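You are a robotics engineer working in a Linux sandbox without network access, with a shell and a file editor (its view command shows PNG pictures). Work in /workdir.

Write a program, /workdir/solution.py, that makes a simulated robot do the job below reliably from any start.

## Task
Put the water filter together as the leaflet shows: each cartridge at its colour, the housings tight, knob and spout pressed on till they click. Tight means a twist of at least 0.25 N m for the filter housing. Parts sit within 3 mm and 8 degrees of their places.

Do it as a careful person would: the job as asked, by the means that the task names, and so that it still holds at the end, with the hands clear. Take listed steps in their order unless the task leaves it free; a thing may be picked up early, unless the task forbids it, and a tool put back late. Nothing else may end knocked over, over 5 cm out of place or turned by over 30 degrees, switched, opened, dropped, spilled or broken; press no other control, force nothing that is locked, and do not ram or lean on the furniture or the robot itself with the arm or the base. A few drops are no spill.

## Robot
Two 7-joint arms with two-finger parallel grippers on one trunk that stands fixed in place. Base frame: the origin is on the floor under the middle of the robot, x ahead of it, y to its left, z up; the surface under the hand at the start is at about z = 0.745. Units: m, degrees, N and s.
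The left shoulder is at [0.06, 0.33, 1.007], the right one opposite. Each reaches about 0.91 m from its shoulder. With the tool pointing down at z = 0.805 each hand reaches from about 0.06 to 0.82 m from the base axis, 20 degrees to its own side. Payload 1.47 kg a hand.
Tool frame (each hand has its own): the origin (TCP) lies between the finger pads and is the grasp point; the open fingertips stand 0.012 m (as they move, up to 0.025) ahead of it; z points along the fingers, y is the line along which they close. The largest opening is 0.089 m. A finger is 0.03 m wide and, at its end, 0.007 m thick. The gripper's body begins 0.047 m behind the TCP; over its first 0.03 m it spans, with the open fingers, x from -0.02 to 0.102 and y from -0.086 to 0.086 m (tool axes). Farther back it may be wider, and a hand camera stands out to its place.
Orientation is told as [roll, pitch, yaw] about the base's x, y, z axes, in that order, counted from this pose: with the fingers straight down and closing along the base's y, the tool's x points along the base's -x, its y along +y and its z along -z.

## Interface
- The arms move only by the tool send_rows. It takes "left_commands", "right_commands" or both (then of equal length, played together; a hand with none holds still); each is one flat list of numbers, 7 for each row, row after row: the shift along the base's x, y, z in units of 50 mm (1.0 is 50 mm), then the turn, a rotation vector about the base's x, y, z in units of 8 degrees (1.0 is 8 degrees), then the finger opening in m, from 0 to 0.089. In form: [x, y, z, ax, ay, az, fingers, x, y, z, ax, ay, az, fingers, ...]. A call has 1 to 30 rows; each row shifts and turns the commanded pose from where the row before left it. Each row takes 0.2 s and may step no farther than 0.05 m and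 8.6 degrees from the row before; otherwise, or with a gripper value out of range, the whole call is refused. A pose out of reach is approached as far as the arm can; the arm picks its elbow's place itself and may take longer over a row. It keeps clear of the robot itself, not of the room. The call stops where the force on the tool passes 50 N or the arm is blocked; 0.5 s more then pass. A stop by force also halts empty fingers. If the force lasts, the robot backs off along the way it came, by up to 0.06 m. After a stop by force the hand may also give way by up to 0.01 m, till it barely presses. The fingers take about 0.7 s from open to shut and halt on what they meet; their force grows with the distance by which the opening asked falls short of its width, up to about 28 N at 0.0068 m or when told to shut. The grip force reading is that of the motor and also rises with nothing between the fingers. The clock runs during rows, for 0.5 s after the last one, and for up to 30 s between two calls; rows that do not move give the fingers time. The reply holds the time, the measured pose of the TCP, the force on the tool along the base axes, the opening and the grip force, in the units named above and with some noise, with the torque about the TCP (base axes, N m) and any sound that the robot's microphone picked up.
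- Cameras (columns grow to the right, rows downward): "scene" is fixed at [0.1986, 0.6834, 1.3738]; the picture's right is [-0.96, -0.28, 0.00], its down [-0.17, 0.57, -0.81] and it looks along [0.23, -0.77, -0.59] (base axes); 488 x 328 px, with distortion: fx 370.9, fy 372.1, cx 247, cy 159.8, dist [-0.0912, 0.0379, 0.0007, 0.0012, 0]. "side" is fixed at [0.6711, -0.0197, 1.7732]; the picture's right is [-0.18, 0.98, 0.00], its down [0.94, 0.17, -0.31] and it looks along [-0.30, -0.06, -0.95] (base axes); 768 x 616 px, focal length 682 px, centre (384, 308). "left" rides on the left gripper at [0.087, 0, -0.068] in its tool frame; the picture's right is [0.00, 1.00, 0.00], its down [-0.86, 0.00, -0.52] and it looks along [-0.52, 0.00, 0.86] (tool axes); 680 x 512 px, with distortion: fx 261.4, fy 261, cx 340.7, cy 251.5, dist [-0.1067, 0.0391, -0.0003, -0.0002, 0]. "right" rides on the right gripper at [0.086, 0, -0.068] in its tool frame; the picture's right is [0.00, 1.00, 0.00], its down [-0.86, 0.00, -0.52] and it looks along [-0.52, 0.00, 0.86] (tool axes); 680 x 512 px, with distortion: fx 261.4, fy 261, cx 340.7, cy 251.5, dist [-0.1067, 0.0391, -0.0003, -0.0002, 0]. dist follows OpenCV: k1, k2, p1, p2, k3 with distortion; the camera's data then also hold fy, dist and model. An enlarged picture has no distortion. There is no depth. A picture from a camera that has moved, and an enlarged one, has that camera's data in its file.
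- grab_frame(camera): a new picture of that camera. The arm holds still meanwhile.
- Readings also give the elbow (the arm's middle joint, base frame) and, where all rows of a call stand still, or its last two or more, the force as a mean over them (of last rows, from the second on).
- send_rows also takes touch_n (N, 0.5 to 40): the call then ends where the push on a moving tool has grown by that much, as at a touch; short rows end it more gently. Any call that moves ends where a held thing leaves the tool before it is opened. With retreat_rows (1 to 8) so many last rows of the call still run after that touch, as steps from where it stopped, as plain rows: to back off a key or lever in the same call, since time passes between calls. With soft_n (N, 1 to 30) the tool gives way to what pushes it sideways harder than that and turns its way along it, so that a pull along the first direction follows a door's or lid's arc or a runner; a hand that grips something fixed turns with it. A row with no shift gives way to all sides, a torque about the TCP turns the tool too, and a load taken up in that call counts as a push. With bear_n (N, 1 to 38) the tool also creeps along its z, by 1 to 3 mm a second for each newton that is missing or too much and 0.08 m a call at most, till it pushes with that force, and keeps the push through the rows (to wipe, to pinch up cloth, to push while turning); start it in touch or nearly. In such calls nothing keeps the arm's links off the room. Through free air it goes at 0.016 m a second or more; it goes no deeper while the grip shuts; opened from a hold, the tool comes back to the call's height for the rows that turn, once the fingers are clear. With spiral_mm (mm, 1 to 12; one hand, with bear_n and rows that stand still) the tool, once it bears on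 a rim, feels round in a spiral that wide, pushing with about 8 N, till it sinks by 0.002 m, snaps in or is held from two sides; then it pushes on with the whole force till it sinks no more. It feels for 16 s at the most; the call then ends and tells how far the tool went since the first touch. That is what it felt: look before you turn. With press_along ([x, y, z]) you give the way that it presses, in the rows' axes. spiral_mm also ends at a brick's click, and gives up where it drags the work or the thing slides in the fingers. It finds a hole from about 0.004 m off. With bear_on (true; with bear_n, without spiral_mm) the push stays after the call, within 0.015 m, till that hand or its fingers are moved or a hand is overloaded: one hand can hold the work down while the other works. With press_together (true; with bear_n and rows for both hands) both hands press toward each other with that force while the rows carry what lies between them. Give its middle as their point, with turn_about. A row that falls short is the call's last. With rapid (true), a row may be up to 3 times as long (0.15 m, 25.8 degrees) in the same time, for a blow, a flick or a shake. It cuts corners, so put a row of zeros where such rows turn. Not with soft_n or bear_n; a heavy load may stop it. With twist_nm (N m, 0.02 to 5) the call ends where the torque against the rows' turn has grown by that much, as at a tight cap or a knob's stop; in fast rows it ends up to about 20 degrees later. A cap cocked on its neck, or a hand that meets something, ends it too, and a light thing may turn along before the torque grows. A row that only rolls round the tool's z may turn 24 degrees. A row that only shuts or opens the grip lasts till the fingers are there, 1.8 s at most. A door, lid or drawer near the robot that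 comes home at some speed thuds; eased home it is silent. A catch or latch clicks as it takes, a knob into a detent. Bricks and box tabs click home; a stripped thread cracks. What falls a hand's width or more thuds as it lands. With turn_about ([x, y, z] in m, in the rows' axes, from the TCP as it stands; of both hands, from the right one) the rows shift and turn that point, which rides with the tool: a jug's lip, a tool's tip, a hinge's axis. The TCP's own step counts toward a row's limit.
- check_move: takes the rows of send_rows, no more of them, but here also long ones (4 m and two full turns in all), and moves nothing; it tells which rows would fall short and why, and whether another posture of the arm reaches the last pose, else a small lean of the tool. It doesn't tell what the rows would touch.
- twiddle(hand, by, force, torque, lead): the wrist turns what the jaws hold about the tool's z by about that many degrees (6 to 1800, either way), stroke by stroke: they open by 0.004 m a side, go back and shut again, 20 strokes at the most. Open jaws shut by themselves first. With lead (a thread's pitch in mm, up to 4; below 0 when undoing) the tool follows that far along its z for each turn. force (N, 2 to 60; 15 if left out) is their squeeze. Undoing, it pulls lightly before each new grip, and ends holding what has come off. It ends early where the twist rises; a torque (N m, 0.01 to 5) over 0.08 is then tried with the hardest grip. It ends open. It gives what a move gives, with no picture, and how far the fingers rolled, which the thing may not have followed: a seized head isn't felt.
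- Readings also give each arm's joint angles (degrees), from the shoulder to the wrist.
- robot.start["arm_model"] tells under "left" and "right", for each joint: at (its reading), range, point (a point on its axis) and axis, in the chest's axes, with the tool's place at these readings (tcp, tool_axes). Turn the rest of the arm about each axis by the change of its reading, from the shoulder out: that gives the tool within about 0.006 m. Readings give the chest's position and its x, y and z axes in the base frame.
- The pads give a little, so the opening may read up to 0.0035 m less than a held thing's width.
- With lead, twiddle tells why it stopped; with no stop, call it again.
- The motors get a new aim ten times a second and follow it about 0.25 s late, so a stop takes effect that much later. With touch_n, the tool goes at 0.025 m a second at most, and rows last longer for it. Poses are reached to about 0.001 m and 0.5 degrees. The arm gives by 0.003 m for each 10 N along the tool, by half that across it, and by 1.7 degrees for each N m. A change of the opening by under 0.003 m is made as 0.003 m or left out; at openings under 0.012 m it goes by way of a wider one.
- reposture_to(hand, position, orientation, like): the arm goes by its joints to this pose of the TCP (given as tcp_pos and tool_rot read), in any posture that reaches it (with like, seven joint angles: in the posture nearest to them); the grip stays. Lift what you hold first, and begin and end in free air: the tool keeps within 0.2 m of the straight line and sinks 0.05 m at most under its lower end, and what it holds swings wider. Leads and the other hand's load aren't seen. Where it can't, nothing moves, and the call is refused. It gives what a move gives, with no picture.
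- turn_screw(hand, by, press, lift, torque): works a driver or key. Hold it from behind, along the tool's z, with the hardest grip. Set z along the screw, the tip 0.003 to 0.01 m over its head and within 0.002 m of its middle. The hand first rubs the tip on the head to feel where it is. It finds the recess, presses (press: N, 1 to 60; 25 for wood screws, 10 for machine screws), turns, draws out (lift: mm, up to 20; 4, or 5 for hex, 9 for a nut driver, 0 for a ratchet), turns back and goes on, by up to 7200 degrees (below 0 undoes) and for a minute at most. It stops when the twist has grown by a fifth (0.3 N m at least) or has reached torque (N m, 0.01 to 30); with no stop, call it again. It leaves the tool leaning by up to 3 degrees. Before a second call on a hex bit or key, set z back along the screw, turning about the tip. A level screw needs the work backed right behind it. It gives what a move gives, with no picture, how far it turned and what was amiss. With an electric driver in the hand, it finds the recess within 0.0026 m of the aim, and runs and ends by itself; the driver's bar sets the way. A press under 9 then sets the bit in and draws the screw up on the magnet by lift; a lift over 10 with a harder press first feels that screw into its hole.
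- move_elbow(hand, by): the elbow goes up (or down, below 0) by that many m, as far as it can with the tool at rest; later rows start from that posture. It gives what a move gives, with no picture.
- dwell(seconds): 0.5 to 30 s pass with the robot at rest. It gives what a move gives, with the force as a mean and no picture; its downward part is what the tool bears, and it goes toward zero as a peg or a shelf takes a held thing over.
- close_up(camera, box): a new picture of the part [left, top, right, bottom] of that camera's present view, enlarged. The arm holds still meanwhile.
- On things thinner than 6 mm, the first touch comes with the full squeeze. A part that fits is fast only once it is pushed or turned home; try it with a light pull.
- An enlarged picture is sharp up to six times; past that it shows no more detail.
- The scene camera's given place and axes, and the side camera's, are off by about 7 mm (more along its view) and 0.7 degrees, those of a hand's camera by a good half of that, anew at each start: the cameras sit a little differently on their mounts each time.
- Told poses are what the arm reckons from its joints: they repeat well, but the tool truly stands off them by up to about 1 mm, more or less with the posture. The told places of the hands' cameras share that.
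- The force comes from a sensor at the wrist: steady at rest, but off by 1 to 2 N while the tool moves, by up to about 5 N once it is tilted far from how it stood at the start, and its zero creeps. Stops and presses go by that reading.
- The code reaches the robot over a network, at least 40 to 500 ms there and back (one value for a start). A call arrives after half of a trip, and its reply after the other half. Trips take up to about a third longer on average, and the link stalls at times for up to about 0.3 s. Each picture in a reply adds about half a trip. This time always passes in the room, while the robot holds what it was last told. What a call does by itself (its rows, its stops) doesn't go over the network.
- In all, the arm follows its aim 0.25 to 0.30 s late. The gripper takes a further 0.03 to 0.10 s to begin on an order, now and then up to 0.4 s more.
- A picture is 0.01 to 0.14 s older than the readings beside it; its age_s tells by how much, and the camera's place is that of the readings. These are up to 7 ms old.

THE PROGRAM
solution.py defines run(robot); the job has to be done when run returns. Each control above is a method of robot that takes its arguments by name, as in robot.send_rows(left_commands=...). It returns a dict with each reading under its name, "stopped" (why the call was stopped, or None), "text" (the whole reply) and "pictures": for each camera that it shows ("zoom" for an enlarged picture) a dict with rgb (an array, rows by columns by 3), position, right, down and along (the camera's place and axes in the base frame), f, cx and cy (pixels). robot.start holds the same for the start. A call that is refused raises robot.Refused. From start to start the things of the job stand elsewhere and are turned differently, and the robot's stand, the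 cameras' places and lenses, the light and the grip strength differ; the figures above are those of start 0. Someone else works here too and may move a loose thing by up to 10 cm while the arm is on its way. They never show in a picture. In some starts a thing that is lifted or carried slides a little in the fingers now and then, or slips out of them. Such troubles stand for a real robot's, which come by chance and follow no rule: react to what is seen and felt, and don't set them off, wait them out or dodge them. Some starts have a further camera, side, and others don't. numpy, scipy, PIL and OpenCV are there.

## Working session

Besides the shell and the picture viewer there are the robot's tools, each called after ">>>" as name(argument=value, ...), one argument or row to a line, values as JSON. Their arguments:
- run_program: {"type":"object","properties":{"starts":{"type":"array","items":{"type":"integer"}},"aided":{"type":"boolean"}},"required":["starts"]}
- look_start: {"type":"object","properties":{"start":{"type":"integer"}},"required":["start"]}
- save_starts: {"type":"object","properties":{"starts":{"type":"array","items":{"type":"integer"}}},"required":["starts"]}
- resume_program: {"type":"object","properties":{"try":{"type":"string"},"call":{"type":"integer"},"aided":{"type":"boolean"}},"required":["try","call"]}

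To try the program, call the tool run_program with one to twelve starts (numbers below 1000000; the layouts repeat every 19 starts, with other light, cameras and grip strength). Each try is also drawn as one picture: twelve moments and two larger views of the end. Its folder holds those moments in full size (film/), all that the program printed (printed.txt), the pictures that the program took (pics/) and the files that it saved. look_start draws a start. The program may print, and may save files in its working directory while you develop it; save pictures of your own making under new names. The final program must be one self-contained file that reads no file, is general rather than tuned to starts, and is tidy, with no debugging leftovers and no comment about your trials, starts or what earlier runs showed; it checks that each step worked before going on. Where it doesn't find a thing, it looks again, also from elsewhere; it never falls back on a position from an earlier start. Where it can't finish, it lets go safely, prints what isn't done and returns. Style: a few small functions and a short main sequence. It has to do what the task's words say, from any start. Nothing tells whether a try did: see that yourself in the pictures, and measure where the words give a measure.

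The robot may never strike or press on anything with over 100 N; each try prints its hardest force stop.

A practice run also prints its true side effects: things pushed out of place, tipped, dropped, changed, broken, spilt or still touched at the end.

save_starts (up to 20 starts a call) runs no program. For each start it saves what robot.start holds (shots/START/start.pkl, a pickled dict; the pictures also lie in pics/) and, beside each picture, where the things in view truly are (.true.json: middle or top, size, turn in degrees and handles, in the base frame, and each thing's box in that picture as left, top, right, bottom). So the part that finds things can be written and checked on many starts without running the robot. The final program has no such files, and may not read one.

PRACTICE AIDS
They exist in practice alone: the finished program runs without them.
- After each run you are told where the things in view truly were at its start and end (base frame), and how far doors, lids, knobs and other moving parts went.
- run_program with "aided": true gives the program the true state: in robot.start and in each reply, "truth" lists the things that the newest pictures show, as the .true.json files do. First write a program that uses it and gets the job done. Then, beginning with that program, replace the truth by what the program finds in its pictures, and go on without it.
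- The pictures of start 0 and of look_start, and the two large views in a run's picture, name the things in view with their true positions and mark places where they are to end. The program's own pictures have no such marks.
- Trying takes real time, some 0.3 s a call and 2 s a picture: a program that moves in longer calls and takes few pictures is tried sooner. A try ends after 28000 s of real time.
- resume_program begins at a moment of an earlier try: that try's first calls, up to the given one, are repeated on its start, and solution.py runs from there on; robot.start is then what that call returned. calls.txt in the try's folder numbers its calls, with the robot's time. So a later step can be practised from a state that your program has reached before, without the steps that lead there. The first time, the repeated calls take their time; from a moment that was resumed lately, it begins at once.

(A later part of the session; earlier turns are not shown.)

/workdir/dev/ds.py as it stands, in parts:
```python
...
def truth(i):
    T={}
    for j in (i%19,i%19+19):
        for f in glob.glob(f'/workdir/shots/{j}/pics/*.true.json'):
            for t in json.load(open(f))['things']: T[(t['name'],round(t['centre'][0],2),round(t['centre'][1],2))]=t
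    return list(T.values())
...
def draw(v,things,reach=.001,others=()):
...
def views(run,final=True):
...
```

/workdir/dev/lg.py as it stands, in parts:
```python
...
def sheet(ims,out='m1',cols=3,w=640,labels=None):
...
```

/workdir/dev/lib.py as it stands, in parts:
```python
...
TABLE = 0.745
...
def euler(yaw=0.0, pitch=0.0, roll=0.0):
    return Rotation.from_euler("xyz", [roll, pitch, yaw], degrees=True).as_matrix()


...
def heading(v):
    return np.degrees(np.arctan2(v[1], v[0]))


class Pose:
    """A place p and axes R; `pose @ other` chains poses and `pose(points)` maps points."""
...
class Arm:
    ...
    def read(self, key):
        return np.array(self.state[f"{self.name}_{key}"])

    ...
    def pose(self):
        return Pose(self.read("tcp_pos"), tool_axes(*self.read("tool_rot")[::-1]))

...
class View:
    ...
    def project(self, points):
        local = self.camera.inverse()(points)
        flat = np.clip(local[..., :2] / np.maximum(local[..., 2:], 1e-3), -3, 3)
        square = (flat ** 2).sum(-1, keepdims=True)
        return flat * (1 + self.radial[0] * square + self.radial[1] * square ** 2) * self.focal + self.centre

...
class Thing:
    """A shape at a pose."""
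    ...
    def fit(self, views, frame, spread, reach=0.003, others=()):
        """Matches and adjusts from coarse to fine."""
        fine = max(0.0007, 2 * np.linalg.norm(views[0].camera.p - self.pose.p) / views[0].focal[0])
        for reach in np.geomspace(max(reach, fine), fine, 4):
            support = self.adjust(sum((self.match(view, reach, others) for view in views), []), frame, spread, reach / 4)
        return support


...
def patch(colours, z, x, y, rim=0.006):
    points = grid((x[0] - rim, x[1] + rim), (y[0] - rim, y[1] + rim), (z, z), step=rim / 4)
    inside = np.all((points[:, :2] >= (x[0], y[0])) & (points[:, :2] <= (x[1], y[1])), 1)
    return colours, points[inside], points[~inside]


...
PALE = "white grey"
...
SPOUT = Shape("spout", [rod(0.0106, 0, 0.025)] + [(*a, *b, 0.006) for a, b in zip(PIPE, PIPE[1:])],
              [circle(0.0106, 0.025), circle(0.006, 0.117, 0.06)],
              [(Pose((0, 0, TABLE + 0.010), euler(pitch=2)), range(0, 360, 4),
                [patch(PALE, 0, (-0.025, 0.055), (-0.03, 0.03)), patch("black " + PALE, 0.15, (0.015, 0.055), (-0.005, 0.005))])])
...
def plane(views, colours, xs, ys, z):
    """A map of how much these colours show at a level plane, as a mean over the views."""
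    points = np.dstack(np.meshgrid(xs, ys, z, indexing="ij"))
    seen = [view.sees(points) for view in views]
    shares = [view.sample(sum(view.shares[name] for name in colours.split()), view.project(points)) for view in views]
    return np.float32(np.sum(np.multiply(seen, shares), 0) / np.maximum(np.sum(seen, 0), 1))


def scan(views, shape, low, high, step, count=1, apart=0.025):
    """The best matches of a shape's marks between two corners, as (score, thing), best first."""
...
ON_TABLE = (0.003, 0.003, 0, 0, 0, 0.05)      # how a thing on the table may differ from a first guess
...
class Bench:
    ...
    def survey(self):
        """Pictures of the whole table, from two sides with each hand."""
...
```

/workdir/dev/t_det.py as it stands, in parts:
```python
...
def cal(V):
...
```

```bash
cd /workdir && cat dev/ds.py dev/hooks.py dev/t_cal.py dev/t_stock.py dev/t_sp.py dev/t_det.py dev/lg.py; ls runs; cat shots/2/pics/000_scene.true.json | head -c 3000
```

```text
from lib import *
from lg import *
import json,glob
class FA:
    def __init__(s,p,R,w,name): s.pose=Pose(p,R); s.w=w; s.mount=CAMERA; s.doubt=.008; s.name=name
    def read(s,k): return s.w
def truth(i):
    T={}
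    for j in (i%19,i%19+19):
        for f in glob.glob(f'/workdir/shots/{j}/pics/*.true.json'):
            for t in json.load(open(f))['things']: T[(t['name'],round(t['centre'][0],2),round(t['centre'][1],2))]=t
    return list(T.values())
def startviews(i):
    s=pickle.load(open(f'/workdir/shots/{i}/start.pkl','rb'))
    class Rb: start=s
    out=[]
    for n in('left','right'):
        v=View(Arm(Rb,n),s['pictures'][n]); v.rgb=s['pictures'][n]['rgb']; v.truth=json.load(open(f'/workdir/shots/{i}/pics/000_{n}.true.json'))['things']; out.append(v)
    return out
def survey(run):
    out=[];arms={}
    for P in load(run):
        a=arms.setdefault(P['arm'],FA(P['p'],P['R'],P['opening'],P['arm'])); a.pose=Pose(P['p'],P['R']); a.w=P['opening']
        v=View(a,P); v.rgb=P['rgb']; v.truth=P.get('truth'); out.append(v)
    return out
def oldlog(run):
    out=[];arms={}
    for P in load(run):
        n=P['cam']; r=P['r']; a=arms.setdefault(n,FA((0,0,0),np.eye(3),0,n)); a.doubt=.003
        a.pose=Pose(r[n+'_tcp_pos'],tool_axes(*r[n+'_tool_rot'][::-1])); a.w=r[n+'_opening']
        v=View(a,P); v.rgb=P['rgb']; v.tag=P['tag']; v.truth=r.get('truth'); out.append(v)
    return out
def draw(v,things,reach=.001,others=()):
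    im=v.rgb.copy()
    if np.median(im)<70: im=np.clip(im*(90/np.median(im)),0,255).astype(np.uint8)
    for t in things:
        m=t.match(v,reach,others)
        if not m: continue
        _,p,px,n,f=m[0]
        u=v.project(t.pose(p)); m=np.abs(((u-px)*n).sum(1))
        for a,ok,mm in zip(u,f,m): cv2.circle(im,(int(a[0]*8),int(a[1]*8)),12,(255,255,0) if ok and mm<.0004 else (255,0,255),-1,cv2.LINE_AA,3)
    return im
def views(run,final=True):
    out=[];arms={}
    try: more=pickle.load(open(f'/workdir/runs/{run}/more.pkl','rb'))
    except Exception: more={}
    for P in load(run):
        P['rgb']=cv2.imdecode(P['jpg'],1)
        a=arms.setdefault(P['arm'],FA(P['p'],P['R'],P['opening'],P['arm'])); a.pose=Pose(P['p'],P['R']); a.w=P['opening']; a.mount=Pose(*P['mount']); a.doubt=.003
        v=View(a,P); v.rgb=P['rgb']; v.log=P; out.append(v)
    for n,m in more.get('mounts',{}).items(): arms[n].mount=Pose(*m)
    return out,more
def bench(i):
    s=pickle.load(open(f'/workdir/shots/{i%38}/start.pkl','rb'))
    class Rb: start=s
    return Bench(Rb)
def topmap(b,extra=()):
    im=np.zeros((560,900,3),np.uint8); f=lambda p:(int((.7-p[1])/.0015),int((1.05-p[0])/.0015))
    for P,c in [(b.clutter,(1,1,1))]+[(t.pose(t.shape.cloud),(.3,1,.3)) for t in b.loose+b.fitted]+[(e,(1,.3,.3)) for e in extra]:
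        for p in P[np.argsort(P[:,2])]: cv2.circle(im,f(p),2,tuple(float(x*min(255,60+(p[2]-TABLE)*1100)) for x in c),-1)
    cv2.line(im,f((0,b.wall)),f((1.1,b.wall)),(255,0,0)); return im
# ---- development hooks
import pickle, time
LOG=[]
_look=Arm.look; _vinit=View.__init__
def vinit(self,arm,picture):
    _vinit(self,arm,picture); self.index=len(LOG)
    LOG.append(dict({k:v for k,v in picture.items() if k!='rgb'},jpg=cv2.imencode('.png',picture['rgb'])[1],arm=arm.name,p=arm.pose.p,R=arm.pose.R,opening=self.opening,mount=(arm.mount.p,arm.mount.R),t=arm.state['time_s'],fits=[]))
View.__init__=vinit
def dump(**more): pickle.dump(LOG,open('log.pkl','wb')); pickle.dump(more,open('more.pkl','wb'))
def run(robot):
    b=Bench(robot); t0=time.time()
    try:
        V=b.survey(); b.manifold=scan(V,MANIFOLD,(.3,-.3),(.75,.3),.003)[0][1]; b.wall=-.42
        for a in b.arms:
            b.calibrate(a); print(a.name[0],b.manifold.pose.p.round(4),round(heading(b.manifold.pose.R[:,0]),2),(a.mount.p*1000).round(1),a.state['time_s'],round(time.time()-t0))
    finally: dump(mounts={a.name:(a.mount.p,a.mount.R) for a in b.arms},manifold=(b.manifold.pose.p,b.manifold.pose.R))
from ds import *
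import sys,time
from t_det import SH,mid
out=[]
for run in sys.argv[1:]:
    V,more=views(run); i=int(run.split('start')[1]); b=bench(i); b.manifold=Thing(MANIFOLD,Pose(*more['manifold'])); t0=time.time(); b.take_stock(V[:4]); T=truth(i)
    print(run,round(time.time()-t0,1),b.wall,len(b.clutter),[(t.shape.name[:4],round(1000*min(np.linalg.norm(mid(t)-x['centre']) for x in T),1)) for t in b.loose])
    out+=[topmap(b),draw(V[5],[b.manifold],others=b.loose)]
sheet(out,cols=2,w=750)
from ds import *
import t_det,time
for run in ('012_start11','012_start0','011_start2','011_start10','011_start16','011_start5'):
    if run<'012': V=survey(run); t_det.cal(V)
    else: V=views(run)[0][:4]
    t0=time.time(); F=scan(V,SPOUT,(.38,-.49),(.88,.55),.003,4); o=f'{time.time()-t0:.1f}'
    for s,t in F[:4]:
        e=t.fit(V,Pose(t.middle),ON_TABLE,.005); o+=f' | {s:.2f} {t.pose.p[:2].round(3)} {heading(t.pose.R[:,0]):.0f} {e:.2f}'
    print(o,[(x['yaw']) for x in truth(int(run.split('start')[1])) if x['name']=='swan spout'])
from ds import *
import sys,time
SH={'seal ring':(RING,3),'sediment cartridge':(CARTRIDGES['white'],1),'carbon cartridge':(CARTRIDGES['black'],1),'ceramic cartridge':(CARTRIDGES['orange'],1),'cartridge stopper':(STOPPER,3),'filter housing':(HOUSING,3),'tap knob':(KNOB,1),'swan spout':(SPOUT,1)}
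def mid(t): return t.pose([.028 if t.shape is SPOUT else 0,0,t.shape.rods[:,5].max()/2])
def cal(V):
    m=scan(V,MANIFOLD,(.3,-.3),(.75,.3),.003)[0][1]
    for n in('left','right'):
        W=[v for v in V if v.arm.name==n]; M=[]
        for v in W:
            t=scan([v],MANIFOLD,m.pose.p-.02,m.pose.p+.02,.002)[0][1]; s=t.fit([v],Pose(t.pose.p),[.005,.005,.005,0,0,.03],.005); M+=t.match(v,.003)
        t.pose.p[2]=.775; sp=[.005,.005,0,0,0,.03]+[.004]*3+[.007]*3
        t.adjust(M,Pose(t.pose.p),sp,.006); t.adjust(M,Pose(t.pose.p),sp,.002); s=t.fit(W,Pose(t.pose.p),sp); W[0].arm.doubt=.004

    return t
if __name__=='__main__':
  for run in sys.argv[1:]:
    V=survey(run); T=truth(int(run.split('start')[1])); o=run+':'; m=cal(V)
    for n,(sh,c) in SH.items():
        t0=time.time(); F=scan(V,sh,(.3,-.48),(.86,.5),.003,c+2); o+=f'\n  {n[:8]}'
        for s,t in F[:c+2]:
            try: e=t.fit([v for v in V if v.sees(mid(t))],Pose(mid(t)),[.003,.003,0,0,0,.05],.005)
            except Exception: e=0
            d=min([np.linalg.norm(mid(t)-x['centre']) for x in T if x['name']==n]+[1])
            o+=f' {s:.2f}/{e:.2f}'+(f'[{d*1000:.0f}]' if d<.02 else f'({t.pose.p[0]:.2f},{t.pose.p[1]:.2f})')+(f'y{heading(t.pose.R[:,0]):.0f}' if sh in(SPOUT,MANIFOLD) else '')
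    print(o)
import pickle, cv2, numpy as np
def load(run): return pickle.load(open(f'/workdir/runs/{run}/log.pkl','rb'))
def sheet(ims,out='m1',cols=3,w=640,labels=None):
    t=[]
    for k,i in enumerate(ims):
        i=i['rgb'] if isinstance(i,dict) else i
        if i.ndim==2: i=np.dstack([i]*3)
        if i.dtype!=np.uint8: i=np.clip(i*255,0,255).astype(np.uint8)
        h=int(w*.753); s=min(w/i.shape[1],h/i.shape[0])
        j=cv2.resize(i,(int(i.shape[1]*s),int(i.shape[0]*s)),interpolation=cv2.INTER_AREA if s<1 else cv2.INTER_LINEAR)
        c=np.zeros((h,w,3),np.uint8); c[:j.shape[0],:j.shape[1]]=j[:h,:w]
        cv2.putText(c,str(labels[k] if labels else k),(3,14),0,.5,(255,255,0),1); t.append(c)
    while len(t)%cols: t.append(np.zeros_like(t[0]))
    cv2.imwrite(f'/workdir/view/{out}.png',np.vstack([np.hstack(t[i:i+cols]) for i in range(0,len(t),cols)])[:,:,::-1])
002_start0
003_start0
005_start0
006_start0
007_start0
008_start0
009_start0
010_start0
010_start15
011_start10
011_start16
011_start2
011_start5
012_start0
012_start11
{"time_s": 0.0, "things": [{"name": "seal ring", "centre": [0.438, 0.182, 0.758], "size": [0.055, 0.055, 0.004], "yaw": 12.0, "tilt": 0, "foot_top_z": [0.756, 0.76], "box": [247, 207, 264, 221]}, {"name": "sediment cartridge", "centre": [0.726, 0.267, 0.792], "size": [0.034, 0.034, 0.095], "yaw": 109.0, "tilt": 0, "foot_top_z": [0.745, 0.84], "box": [156, 181, 171, 210]}, {"name": "cartridge stopper", "centre": [0.747, 0.142, 0.757], "size": [0.038, 0.038, 0.025], "yaw": 113.0, "tilt": 0, "foot_top_z": [0.745, 0.77], "box": [175, 174, 185, 182]}, {"name": "seal ring", "centre": [0.456, 0.097, 0.758], "size": [0.055, 0.055, 0.004], "yaw": 12.0, "tilt": 0, "foot_top_z": [0.756, 0.76], "box": [253, 188, 269, 201]}, {"name": "carbon cartridge",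 "centre": [0.572, 0.34, 0.792], "size": [0.034, 0.034, 0.095], "yaw": 105.0, "tilt": 0, "foot_top_z": [0.745, 0.84], "box": [185, 213, 200, 242]}, {"name": "cartridge stopper", "centre": [0.423, 0.341, 0.757], "size": [0.038, 0.038, 0.025], "yaw": 7.0, "tilt": 0, "foot_top_z": [0.745, 0.77], "box": [231, 248, 244, 260]}, {"name": "seal ring", "centre": [0.474, 0.012, 0.758], "size": [0.055, 0.055, 0.004], "yaw": 12.0, "tilt": 0, "foot_top_z": [0.756, 0.76], "box": [258, 172, 275, 183]}, {"name": "ceramic cartridge", "centre": [0.594, 0.249, 0.792], "size": [0.034, 0.034, 0.095], "yaw": -42.0, "tilt": 0, "foot_top_z": [0.745, 0.84], "box": [195, 191, 208, 219]}, {"name": "cartridge stopper", "centre": [0.614, 0.45, 0.757], "size": [0.038, 0.038, 0.025], "yaw": -140.0, "tilt": 0, "foot_top_z": [0.745, 0.77], "box": [155, 252, 169, 264]}, {"name": "filter housing", "centre": [0.686, -0.196, 0.771], "size": [0.054, 0.053, 0.14], "yaw": 177.0, "tilt": 91, "foot_top_z": [0.743, 0.798], "box": [225, 119, 244, 142]}, {"name": "filter housing", "centre": [0.686, -0.364, 0.771], "size": [0.054, 0.053, 0.14], "yaw": -71.0, "tilt": 91, "foot_top_z": [0.743, 0.798], "box": [239, 99, 246, 111]}, {"name": "filter housing", "centre": [0.542, -0.247, 0.771], "size": [0.054, 0.053, 0.14], "yaw": -179.0, "tilt": 91, "foot_top_z": [0.743, 0.798], "box": [274, 117, 289, 144]}, {"name": "swan spout", "centre": [0.753, 0.028, 0.835], "size": [0.077, 0.021, 0.158], "yaw": -52.0, "tilt": 2, "foot_top_z": [0.755, 0.916], "box": [189, 120, 200, 165]}, {"name": "tap knob", "centre": [0.494, -0.112, 0.755], "size": [0.026, 0.026, 0.02], "yaw": 51.0, "tilt": 0, "foot_top_z": [0.745, 0.765], "box": [271, 152, 279, 160]}, {"name": "seal rest", "centre": [0.456, 0.097, 0.75], "size": [0.25, 0.06, 0.011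], "yaw": -78.0, "tilt": 0, "foot_top_z": [0.745, 0.756], "box": [244, 170, 276, 227]}, {"name": "ribbed roller", "centre": [0.455, 0.51, 0.765], "size": [0.039, 0.039, 0.04], "yaw": -90.0, "tilt": 0, "foot_top_z": [0.745, 0.785], "box": [190, 285, 206, 305]}]}
```

View /workdir/start0/pics/000_side.png

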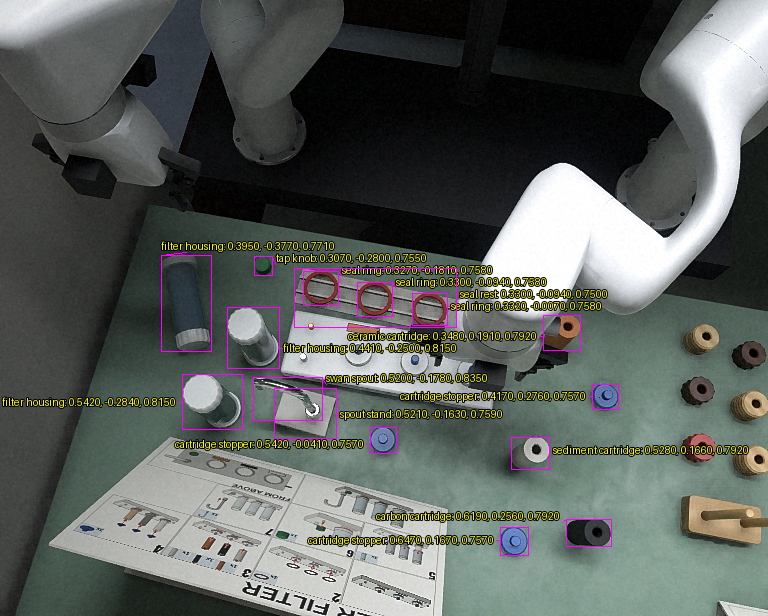

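```bash
cd /workdir/dev && python -c "
from ds import *
for i in range(19):
    T=truth(i); s=[t for t in T if t['name']=='swan spout']; u=[t for t in T if t['name']=='spout stand']
    print(i,[(t['centre'],t['yaw'],t['tilt']) for t in s][:1],[(t['centre'],t['size'],t['yaw']) for t in u][:1])
"; cat dims.py
```

```text
0 [([0.52, -0.178, 0.835], -94.0, 2)] [([0.521, -0.163, 0.759], [0.08, 0.06, 0.028], -94.0)]
1 [([0.677, -0.065, 0.835], -78.0, 2)] [([0.674, -0.05, 0.759], [0.08, 0.06, 0.028], -78.0)]
2 [([0.753, 0.028, 0.835], -52.0, 2)] []
3 [([0.678, -0.044, 0.835], -81.0, 2)] [([0.676, -0.029, 0.759], [0.08, 0.06, 0.028], -81.0)]
4 [([0.693, -0.142, 0.835], -118.0, 2)] [([0.7, -0.129, 0.759], [0.08, 0.06, 0.028], -118.0)]
5 [([0.63, -0.185, 0.835], -96.0, 2)] [([0.632, -0.17, 0.759], [0.08, 0.06, 0.028], -96.0)]
6 [([0.606, -0.099, 0.835], -90.0, 2)] [([0.607, -0.084, 0.759], [0.08, 0.06, 0.028], -90.0)]
7 [([0.696, -0.048, 0.835], -94.0, 2)] [([0.697, -0.033, 0.759], [0.08, 0.06, 0.028], -94.0)]
8 [([0.636, -0.025, 0.835], -101.0, 2)] [([0.639, -0.01, 0.759], [0.08, 0.06, 0.028], -101.0)]
9 [([0.654, -0.12, 0.835], -99.0, 2)] [([0.656, -0.106, 0.759], [0.08, 0.06, 0.028], -99.0)]
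10 [([0.584, -0.183, 0.835], -93.0, 2)] [([0.584, -0.168, 0.759], [0.08, 0.06, 0.028], -93.0)]
11 [([0.726, -0.191, 0.835], -123.0, 2)] []
12 [([0.727, -0.065, 0.835], -68.0, 2)] []
13 [([0.635, -0.004, 0.835], -110.0, 2)] [([0.641, 0.011, 0.759], [0.08, 0.06, 0.028], -110.0)]
14 [([0.648, 0.017, 0.835], -67.0, 2)] [([0.643, 0.031, 0.759], [0.08, 0.06, 0.028], -67.0)]
15 [([0.671, -0.105, 0.835], -101.0, 2)] [([0.674, -0.09, 0.759], [0.08, 0.06, 0.028], -101.0)]
16 [([0.741, -0.173, 0.835], -65.0, 2)] []
17 [([0.55, -0.24, 0.835], -90.0, 2)] []
18 [([0.678, -0.068, 0.835], -103.0, 2)] []
from ds import *
def fitdims(build,d,views,poses,spread,mount=0,reaches=(.003,.002,.001,.0007,.0007,.0005),ds=.002,fixed=()):
    """poses: one Pose (shared)"""
    d=dict(d); keys=[k for k in d if k not in fixed]; pose=poses; arm=views[0].arm
    sp=np.r_[spread,np.array([.004]*3+[.008]*3)*mount,[ds]*len(keys)]; free=np.eye(len(sp))[sp>0]*sp
    for reach in reaches:
        t=Thing(build(**d),pose); M=[]; m0=arm.mount
        for v in views:
            eye=pose.inverse()(v.camera.p); P,T=t.shape.outline(eye); seen=v.sees(pose(P))&~hidden(pose(P),v.camera.p,t.rods)
            if seen.sum()>8: M.append((v,eye,seen)+v.edges(pose(P[seen]),T[seen]@pose.R.T,reach))
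        def res(s):
            s=s@free; arm.mount=m0.nudged(s[6:12]); q=Pose(pose.p+s[:3],turn(s[3:6])@pose.R); sh=build(**dict(d,**{k:d[k]+x for k,x in zip(keys,s[12:])}))
            return np.concatenate([((v.project(q(sh.outline(e)[0][seen]))-px)*n).sum(1)[f] for v,e,seen,px,n,f in M])/(reach/4)
        r0=res(np.zeros(len(free))); J=np.transpose([(res(1e-7*e)-r0)/1e-7 for e in np.eye(len(free))]); s=np.zeros(len(free))
        for _ in range(10):
            r=r0+J@s; W=.2*J.T/(1+r*r); s-=np.linalg.solve(W@J+np.eye(len(s)),W@r+s)
        s=s@free; arm.mount=m0.nudged(s[6:12]); pose=Pose(pose.p+s[:3],turn(s[3:6])@pose.R); d.update({k:d[k]+x for k,x in zip(keys,s[12:])})
    print({k:round(float(x)*1000,2) for k,x in d.items()},pose.p.round(4),Rotation.from_matrix(pose.R).as_euler('xyz',degrees=True).round(2),'med',round(np.median(abs(r))*reach/4*1000,3),'inl',np.mean(abs(r)<2).round(2))
    return Thing(build(**d),pose)
def man(lx,lw,lh,rs,hs,hb,rb,kx,ky,kr,kh,sx,sy,sr,sh,x0,x1,y0,y1,ez,ly):
    rods=[r for y in(.085,0,-.085) for r in(rod(rb,0,hb,0,y),rod(rs,hb,hs,0,y))]+[rod(kr,0,kh,kx,ky),rod(sr,0,sh,sx,sy)]
    lines=[l for y in(.085,0,-.085) for l in rectangle((lx-lh,lx+lh),(y+ly-lw,y+ly+lw),0)+[circle(rs,hs,0,y),circle(rb,hb,0,y)]]+[circle(kr,kh,kx,ky),circle(sr,sh,sx,sy)]+rectangle((x0,x1),(y0,y1),ez)
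    return Shape('m',rods,lines)
if __name__=='__main__':
    V=oldlog('006_start0'); a=V[0].arm
    a.mount=Pose(CAMERA.p+CAMERA.R@np.array([.0013,-.003,-.005]),CAMERA.R@turn(-np.array([.001,.007,-.0076])))
    d=dict(lx=-.037,lw=.0251,lh=.0071,rs=.006,hs=.0283,hb=.0118,rb=.0195,kx=-.026,ky=-.163,kr=.0039,kh=.011,sx=.024,sy=-.163,sr=.005,sh=.015,x0=-.05,x1=.05,y0=-.195,y1=.125,ez=-.002,ly=0)
    W=[v for v in V if v.tag!='grip']
    t=fitdims(man,d,W,Pose((.4245,-.016,.775)),[.003,.003,0,0,0,.01],1,(.004,.004,.003,.002,.001,.0007,.0005),fixed=['ly'])
    print(a.mount.p,Rotation.from_matrix(CAMERA.R.T@a.mount.R).as_rotvec()); pickle.dump((a.mount.p,a.mount.R),open('mount0L.pkl','wb'))
    sheet([draw(V[i],[t]) for i in(0,1,4,5,13,23)],cols=3,w=520)
```

```bash
cd /workdir && python - <<'E'
import re
s=open('src/e_parts.py').read()
old=s[s.index("              [(Pose((0, 0, TABLE + 0.010), euler(pitch=2))"):s.index("BOARD = ")]
new='''              [(Pose((0, 0, TABLE + 0.010), euler(pitch=2)), range(yaw, yaw + 45, 3),
                [patch(PALE, 0, (-0.0265, 0.0535), (-0.03, 0.03))]) for yaw in range(0, 360, 45)])
'''
open('src/e_parts.py','w').write(s.replace(old,new))
E
cat src/*.py > dev/lib.py; cd dev; cat > t_sp.py <<'E'
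from ds import *
import t_det,time
for run in ('012_start11','012_start0','011_start2','011_start10','011_start16','011_start5'):
    if run<'012': V=survey(run); t_det.cal(V)
    else: V=views(run)[0][:4]
    t0=time.time(); F=scan(V,SPOUT,(.38,-.49),(.88,.55),.003,3); o=f'{time.time()-t0:.1f}'
    R=[(s,t.fit(V,Pose(t.middle),ON_TABLE,.005),t) for s,t in F]; R.sort(key=lambda r:-r[0]*r[1]**2); o+=f' {time.time()-t0:.1f}'
    for s,e,t in R[:4]: o+=f' | {s:.2f} {t.pose.p[:2].round(3)} {heading(t.pose.R[:,0]):.0f} {e:.2f}'
    print(o,[(x['yaw']) for x in truth(int(run.split('start')[1])) if x['name']=='swan spout'][:1])
E
python t_sp.py
```

```text
1.3 2.3 | 0.51 [ 0.741 -0.167] -140 0.62 | 0.53 [ 0.741 -0.167] -136 0.60 | 0.46 [0.877 0.472] 78 0.51 | 0.49 [ 0.749 -0.178] 135 0.47 [-123.0]
1.2 2.3 | 0.52 [ 0.521 -0.148] -93 0.72 | 0.55 [ 0.521 -0.149] -94 0.70 | 0.41 [ 0.518 -0.15 ] -7 0.63 | 0.41 [ 0.519 -0.149] -1 0.61 [-94.0]
0.8 2.0 | 0.65 [0.735 0.054] -52 0.74 | 0.60 [0.735 0.054] -51 0.73 | 0.57 [0.75  0.059] -144 0.44 | 0.57 [0.725 0.044] 34 0.42 [-52.0]
0.8 1.9 | 0.54 [ 0.583 -0.154] -95 0.67 | 0.50 [ 0.582 -0.154] -89 0.65 | 0.42 [0.753 0.497] -93 0.57 | 0.41 [0.744 0.467] 2 0.57 [-93.0]
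0.8 2.0 | 0.59 [ 0.726 -0.146] -67 0.69 | 0.59 [ 0.733 -0.17 ] 110 0.48 | 0.39 [0.867 0.425] -177 0.52 | 0.46 [ 0.739 -0.143] -177 0.47 [-65.0]
0.8 1.9 | 0.61 [ 0.632 -0.156] -95 0.75 | 0.54 [ 0.632 -0.155] -95 0.76 | 0.54 [ 0.645 -0.162] 171 0.48 | 0.36 [0.877 0.447] -90 0.57 [-96.0]
```

```bash
cd /workdir/dev && cat > t_sp2.py <<'E'
from ds import *
V=views('012_start11')[0][:4]
F=scan(V,SPOUT,(.38,-.49),(.88,.55),.003,1)
for s,t in F:
    y0=heading(t.pose.R[:,0]); e=t.fit(V,Pose(t.middle),ON_TABLE,.005); print(round(s,2),round(y0),round(heading(t.pose.R[:,0])),t.pose.p.round(3),round(e,2))
t=Thing(SPOUT,Pose((.7415,-.167,.755),euler(-123,2)))
ims=[]
for v in V:
    im=draw(v,[t],.003); u=v.project(t.middle).astype(int); u=np.clip(u,(100,75),(580,437)); ims.append(im[u[1]-75:u[1]+75,u[0]-100:u[0]+100])
print(t.fit(V,Pose(t.middle),ON_TABLE,.005),heading(t.pose.R[:,0]))
sheet(ims,cols=2,w=500)
E
python t_sp2.py
```

```text
0.55 -39 -36 [ 0.71  -0.178  0.755] 0.21
0.55 -177 -176 [0.878 0.475 0.755] 0.4
0.55 3 3 [0.848 0.478 0.755] 0.39
0.55 141 137 [ 0.733 -0.194  0.755] 0.36
0.53 51 45 [ 0.718 -0.185  0.755] 0.2
0.53 -132 -136 [ 0.741 -0.167  0.755] 0.6
0.52 132 133 [ 0.734 -0.198  0.755] 0.39
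0.52 -48 -48 [ 0.719 -0.175  0.755] 0.25
0.6538461538461539 -121.08631746739611
```

View /workdir/view/m1.png

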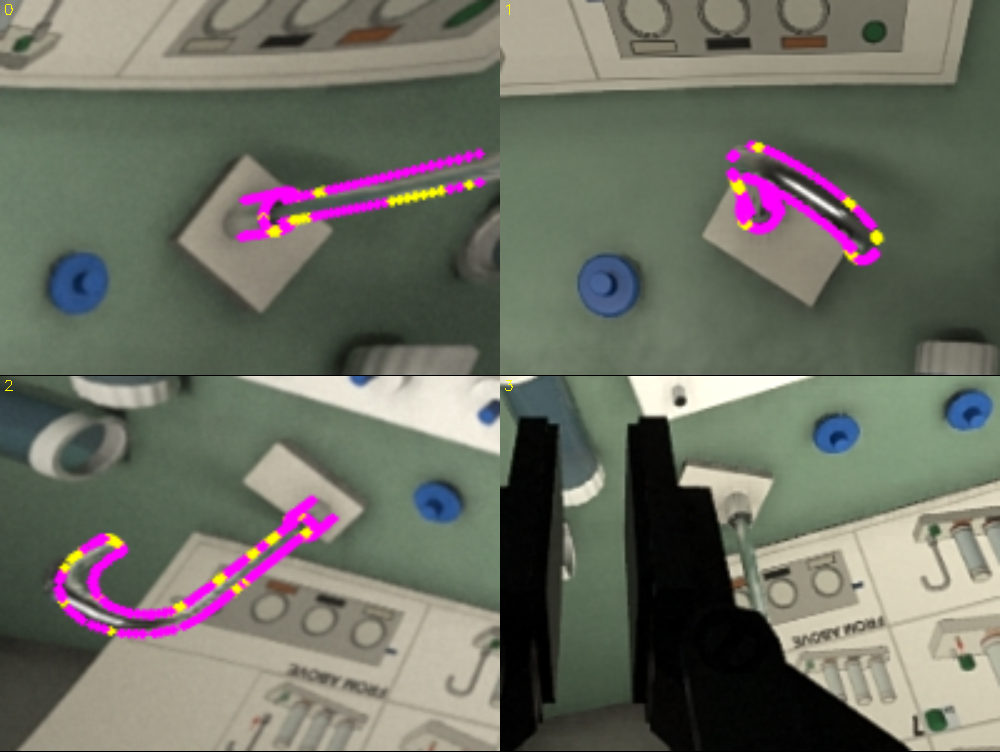

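```bash
cd /workdir/dev && cat > t_sp2.py <<'E'
from ds import *
V=views('012_start11')[0][:4]
t=Thing(SPOUT,Pose((.7415,-.167,.755),euler(-123,2)))
xs,ys=np.arange(.66,.80,.0005),np.arange(-.26,-.11,.0005)
ims=[]
for W in [V]+[[v] for v in V]:
    m=plane(W,PALE,xs,ys,.755); im=np.uint8(np.dstack([m]*3)*255).copy()
    P=Pose(t.pose.p,euler(-123))([(-.0265,-.03,0),(.0535,-.03,0),(.0535,.03,0),(-.0265,.03,0)])
    cv2.polylines(im,[np.int32(np.c_[(P[:,1]-ys[0])/.0005,(P[:,0]-xs[0])/.0005])],True,(255,0,0)); ims.append(im)
sheet(ims,cols=3,w=380)
E
python t_sp2.py
```

```text
(no output)
```

View /workdir/view/m1.png

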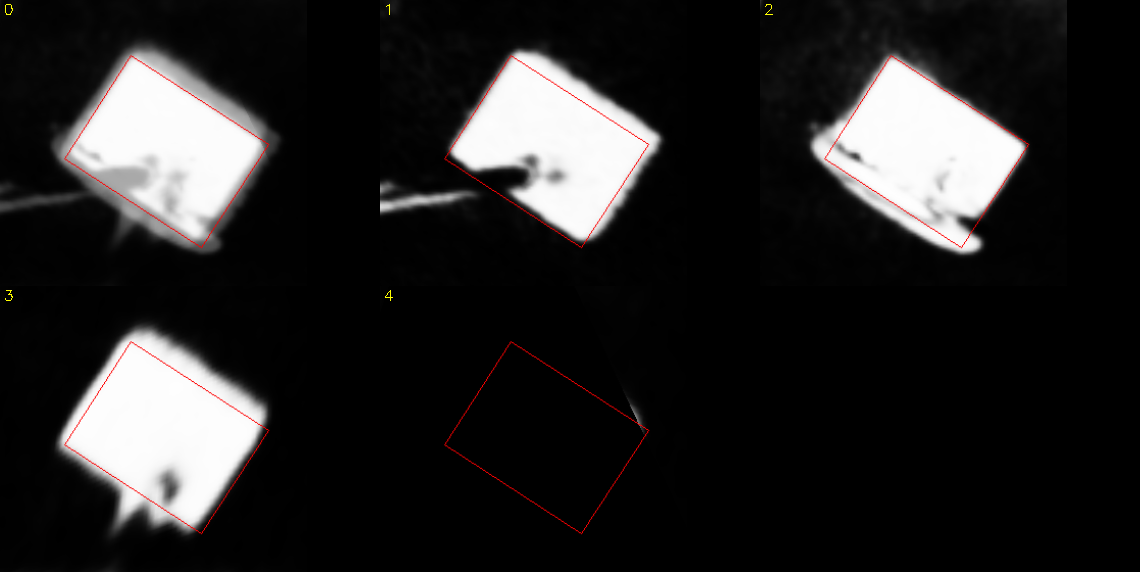

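```bash
cd /workdir && python - <<'E'
s=open('src/e_parts.py').read()
old=s[s.index("              [(Pose((0, 0, TABLE + 0.010), euler(pitch=2))"):s.index("BOARD = ")]
new='''              [(Pose((0, 0, TABLE + 0.010), euler(pitch=2)), range(yaw, yaw + 30, 3),
                [patch(PALE, -0.005, (-0.029, 0.056), (-0.033, 0.033))]) for yaw in range(0, 360, 30)])
'''
open('src/e_parts.py','w').write(s.replace(old,new))
E
cat src/*.py > dev/lib.py; cd dev; python t_sp.py
```

```text
1.7 3.5 | 0.65 [ 0.741 -0.169] -123 0.65 | 0.66 [ 0.741 -0.17 ] -124 0.63 | 0.49 [ 0.737 -0.166] -98 0.56 | 0.51 [ 0.744 -0.178] -153 0.53 [-123.0]
1.6 3.2 | 0.64 [ 0.521 -0.148] -93 0.77 | 0.63 [ 0.521 -0.148] -87 0.72 | 0.41 [ 0.521 -0.149] -62 0.70 | 0.42 [ 0.532 -0.152] -115 0.61 [-94.0]
1.1 3.2 | 0.70 [0.735 0.054] -51 0.74 | 0.64 [0.735 0.054] -55 0.71 | 0.54 [0.734 0.053] -34 0.67 | 0.54 [0.734 0.049] 43 0.57 [-52.0]
1.1 2.8 | 0.62 [ 0.582 -0.154] -89 0.65 | 0.62 [ 0.583 -0.154] -92 0.63 | 0.39 [0.878 0.499] -96 0.71 | 0.39 [0.878 0.499] -90 0.68 [-93.0]
1.1 2.9 | 0.65 [ 0.726 -0.147] -60 0.76 | 0.64 [ 0.726 -0.147] -59 0.77 | 0.50 [ 0.725 -0.151] 32 0.64 | 0.50 [ 0.725 -0.151] 31 0.63 [-65.0]
1.1 3.0 | 0.71 [ 0.632 -0.155] -95 0.77 | 0.69 [ 0.632 -0.155] -95 0.77 | 0.45 [0.777 0.427] 173 0.58 | 0.51 [ 0.637 -0.157] -113 0.54 [-96.0]
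```

```bash
cd /workdir/runs && for r in 005_start0 006_start0 007_start0 008_start0 009_start0; do echo == $r; wc -l $r/printed.txt; done; grep -il "snap" */printed.txt; cut -c1-230 009_start0/printed.txt | head -70
```

```text
== 005_start0
20 005_start0/printed.txt
== 006_start0
26 006_start0/printed.txt
== 007_start0
60 007_start0/printed.txt
== 008_start0
71 008_start0/printed.txt
== 009_start0
997 009_start0/printed.txt
009_start0/printed.txt
010_start0/printed.txt
 r [0.3, -0.3598, 1.1498] [0.0, 0.0, -0.1] F [0.3, 0.0, 0.0] T [0.0, 0.05, 0.0] o 0.0888 0.0 j [-54, -49, 23, 120, 17, 105, 146]  
shut l [0.3321, -0.0072, 0.7787] [0.0, 0.0, 0.0] F [0.0, -0.1, 0.2] T [0.02, 0.0, 0.0] o 0.054 0.7 j [37, 13, 13, 136, -6, 30, -124]  
0.0005 0.054 0 0.054 0.0 ([0.332, -0.007, 0.758], 0, -2.0, [0.756, 0.76])
shut l [0.3324, -0.0097, 0.7783] [0.0, 0.0, 0.0] F [0.8, -0.2, 2.7] T [0.0, 0.06, -0.01] o 0.0544 1.2 j [35, 13, 15, 136, -7, 30, -123]  
-0.0005 0.054 0 0.054 0.1 ([0.33, -0.008, 0.758], 0, -2.0, [0.756, 0.76])
shut l [0.3319, -0.0117, 0.7784] [0.1, -0.2, -0.1] F [0.8, -1.1, 2.3] T [-0.06, 0.06, 0.01] o 0.0536 0.9 j [37, 13, 14, 135, -6, 30, -123]  
-0.0005 0.053 0 0.0529 0.1 ([0.331, -0.011, 0.758], 0, 3.0, [0.756, 0.76])
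shut l [0.3323, -0.0125, 0.7788] [-0.1, 0.1, -0.2] F [1.0, -0.6, 2.2] T [0.07, -0.02, -0.02] o 0.0514 0.7 j [34, 14, 16, 135, -7, 31, -123]  
-0.0005 0.051 0 0.0507 0.1 ([0.334, 0.035, 0.754], 14, 12.0, [0.743, 0.764])
shut l [0.3335, 0.0415, 0.7784] [-0.2, -0.2, -0.3] F [0.7, -0.5, 2.9] T [-0.06, 0.08, -0.01] o 0.0522 0.5 j [32, 7, 13, 144, -4, 27, -130]  
-0.0015 0.052 0 0.0522 0.0 ([0.333, 0.043, 0.754], 14, 11.0, [0.743, 0.764])
shut l [0.3331, 0.0428, 0.7795] [0.0, -0.1, 0.3] F [0.2, -0.8, 1.1] T [-0.01, 0.04, 0.0] o 0.0474 0.5 j [30, 7, 15, 144, -4, 28, -130]  
-0.0005 0.047 0 0.0466 0.0 ([0.333, 0.046, 0.754], 14, 10.0, [0.743, 0.764])
shut l [0.3389, 0.0488, 0.773] [1.4, 25.2, 0.9] F [0.7, 0.7, 2.8] T [0.01, 0.03, -0.03] o 0.0533 0.0 j [25, 20, 12, 125, 12, 55, -149] stopped in row 2 (left hand): the held thing left the tool; the comman 
-0.001 0.052 25 0.0514 0.1 ([0.321, -0.056, 0.758], 0, -8.0, [0.756, 0.76])
shut l [0.3327, -0.0621, 0.7808] [-0.2, 24.9, 0.0] F [0.5, -1.6, 11.8] T [-0.32, 0.0, 0.0] o 0.0496 3.5 j [32, 30, 16, 110, 12, 58, -139]  
-0.001 0.048 25 0.0481 0.0 ([0.323, -0.057, 0.758], 0, -10.0, [0.756, 0.76])
 l [0.4003, 0.2501, 1.0497] [0.1, 0.2, 0.1] F [0.2, -0.5, 0.3] T [0.06, 0.03, -0.01] o 0.0607 0.0 j [13, -25, 0, 127, 0, 77, -166]  
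grip r [0.3067, -0.2796, 0.7746] [0.1, 0.2, 90.5] F [0.1, 0.1, 0.5] T [-0.03, 0.01, -0.01] o 0.0255 27.9 j [-19, -19, 39, 171, 28, 26, 82]  
 r [0.3076, -0.2806, 0.9655] [0.1, 0.2, 90.4] F [0.0, 0.0, 0.3] T [-0.01, 0.0, -0.01] o 0.0255 27.6 j [-19, -50, 24, 153, 19, 75, 81]  
 r [0.399, -0.1785, 0.8152] [-0.1, -0.3, 0.1] F [0.0, -0.4, 0.8] T [-0.04, -0.02, -0.01] o 0.0255 28.1 j [-62, -43, 87, 144, 56, 54, 163] stopped in row 5 (right hand): the force on the tool changed by as muc 
foot 0.010345647392390078
0.0100 r [0.3993, -0.1784, 0.8149] [-0.1, -0.3, 0.1] F [0.5, -0.4, 2.3] T [-0.03, 0.01, -0.01] o 0.0255 28.3 j [-62, -43, 87, 144, 56, 54, 163]  
[]
0.0101 r [0.3994, -0.1782, 0.815] [-0.2, -0.4, 0.0] F [-0.6, -1.7, 7.2] T [-0.16, -0.03, -0.01] o 0.0255 28.0 j [-62, -43, 87, 144, 56, 54, 163]  
[]
0.0061 r [0.3995, -0.1786, 0.811] [-0.1, -0.4, 0.1] F [1.4, -1.5, 0.2] T [-0.06, -0.06, 0.0] o 0.0255 27.8 j [-63, -42, 88, 144, 56, 53, 163]  
[]
0.0058 r [0.3994, -0.1786, 0.8107] [-0.2, -0.5, 0.0] F [2.7, -2.2, 1.5] T [-0.09, -0.09, 0.0] o 0.0255 28.5 j [-62, -43, 88, 144, 57, 53, 163]  
[]
0.0035 r [0.3997, -0.1787, 0.8084] [-0.2, -0.5, 0.0] F [3.2, -1.8, 1.2] T [-0.08, -0.06, 0.0] o 0.0255 27.8 j [-63, -42, 89, 144, 57, 53, 162]  
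[]
0.0022 r [0.3994, -0.1788, 0.8071] [-0.2, -0.5, 0.0] F [3.6, -1.8, 0.9] T [-0.08, -0.04, 0.0] o 0.0255 27.4 j [-63, -42, 89, 144, 57, 53, 162]  
[]
0.0011 r [0.3995, -0.1786, 0.806] [-0.2, -0.5, 0.0] F [3.4, -1.8, 1.5] T [-0.07, -0.04, 0.0] o 0.0255 28.1 j [-63, -42, 89, 144, 57, 53, 162]  
[]
0.0010 r [0.3995, -0.1786, 0.8059] [-0.2, -0.4, 0.0] F [1.9, -2.0, 4.6] T [-0.08, -0.01, 0.0] o 0.0255 27.7 j [-63, -42, 89, 144, 57, 53, 162]  
[]
0.0009 r [0.3996, -0.1785, 0.8058] [-0.1, -0.4, 0.0] F [0.3, -2.4, 10.1] T [-0.04, 0.11, 0.0] o 0.0255 28.5 j [-64, -42, 89, 144, 57, 53, 162]  
[]
0.0008 r [0.3998, -0.1785, 0.8057] [-0.1, -0.3, 0.0] F [-1.2, -2.7, 13.2] T [-0.04, 0.12, -0.01] o 0.0255 27.9 j [-64, -42, 89, 144, 57, 53, 162]  
[]
0.0008 r [0.4, -0.1785, 0.8057] [-0.1, -0.3, 0.0] F [-3.0, -3.1, 18.3] T [-0.05, 0.2, -0.01] o 0.0255 28.0 j [-64, -42, 90, 144, 57, 53, 162]  
[]
0.0006 r [0.4001, -0.1785, 0.8055] [-0.1, -0.3, 0.0] F [-4.4, -3.3, 21.1] T [-0.07, 0.19, -0.01] o 0.0255 27.5 j [-64, -42, 90, 144, 57, 53, 162]  
[]
ight_grip_force: 27.5
right_joint angles: [-64.3, -42.7, 90.0, 144.1, 57.6, 53.2, 162.6]
right_elbow: [0.0209, -0.128, 1.2219]
right joints allow a turn about the tool's z of: [20.0, -360.0]
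chest position: [-0.0003, -0.0, 1.007]
chest axes: [[1.0, 0.0, 0.0004], [0.0, 1.0, 0.0], [-0.0004, 0.0, 1.0]]
[([0.399, -0.178, 0.786], 1, -163.0, [0.776, 0.796])]
grip r [0.3997, -0.1785, 0.8058] [-0.1, -0.3, 0.1] F [0.0, 0.0, 0.5] T [0.01, 0.01, -0.01] o 0.0396 0.0 j [-64, -42, 89, 144, 57, 53, 162]  
 r [0.3978, -0.1783, 0.9913] [-0.1, -0.3, 0.1] F [0.3, 0.2, 0.0] T [-0.02, 0.04, -0.01] o 0.0396 0.1 j [-52, -48, 58, 130, 40, 82, 168]  
[([0.399, -0.178, 0.786], 0, -163.0, [0.776, 0.796])]
grip r [0.522, -0.1586, 0.9015] [0.0, -0.1, -93.7] F [0.3, 0.4, 0.2] T [-0.05, -0.02, -0.01] o 0.0118 27.7 j [-115, -12, 133, 117, 10, 54, -73]  
[([0.52, -0.178, 0.835], 2, -94.0, [0.755, 0.916]), ([0.521, -0.163, 0.759], 0, -94.0, [0.745, 0.773])]
 r [0.5219, -0.1593, 0.9959] [-0.1, -0.1, -93.7] F [0.1, 0.0, -0.4] T [0.01, 0.01, -0.01] o 0.0118 28.2 j [-110, -5, 128, 108, 4, 68, -69]  
[([0.52, -0.179, 0.93], 2, -94.0, [0.85, 1.01]), ([0.521, -0.162, 0.759], 0, -94.0, [0.745, 0.773])]
[([0.45, -0.208, 0.877], 2, -90.0, [0.797, 0.957]), ([0.521, -0.162, 0.759], 0, -94.0, [0.745, 0.773])]
opening: 0.0118
right_grip_force: 27.8
right_joint angles: [-107.1, 12.5, 129.1, 133.7, -13.2, 54.5, -59.0]
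right_elbow: [0.0899, -0.372, 1.3001]
right joints allow a turn about the tool's z of: [240.0, -150.0]
the right tool went since the first touch: [-0.0008, -0.0034, -0.0017]
chest position: [-0.0002, 0.0001, 1.007]
chest axes: [[1.0, 0.0, 0.0002], [0.0, 1.0, -0.0001], [-0.0002, 0.0001, 1.0]]
 r [0.4485, -0.1906, 0.9189] [0.9, -0.8, -90.6] F [-0.7, 0.6, 12.7] T [-0.19, -0.03, 0.0] o 0.0118 27.8 j [-107, 12, 129, 133, -13, 54, -59]  
```

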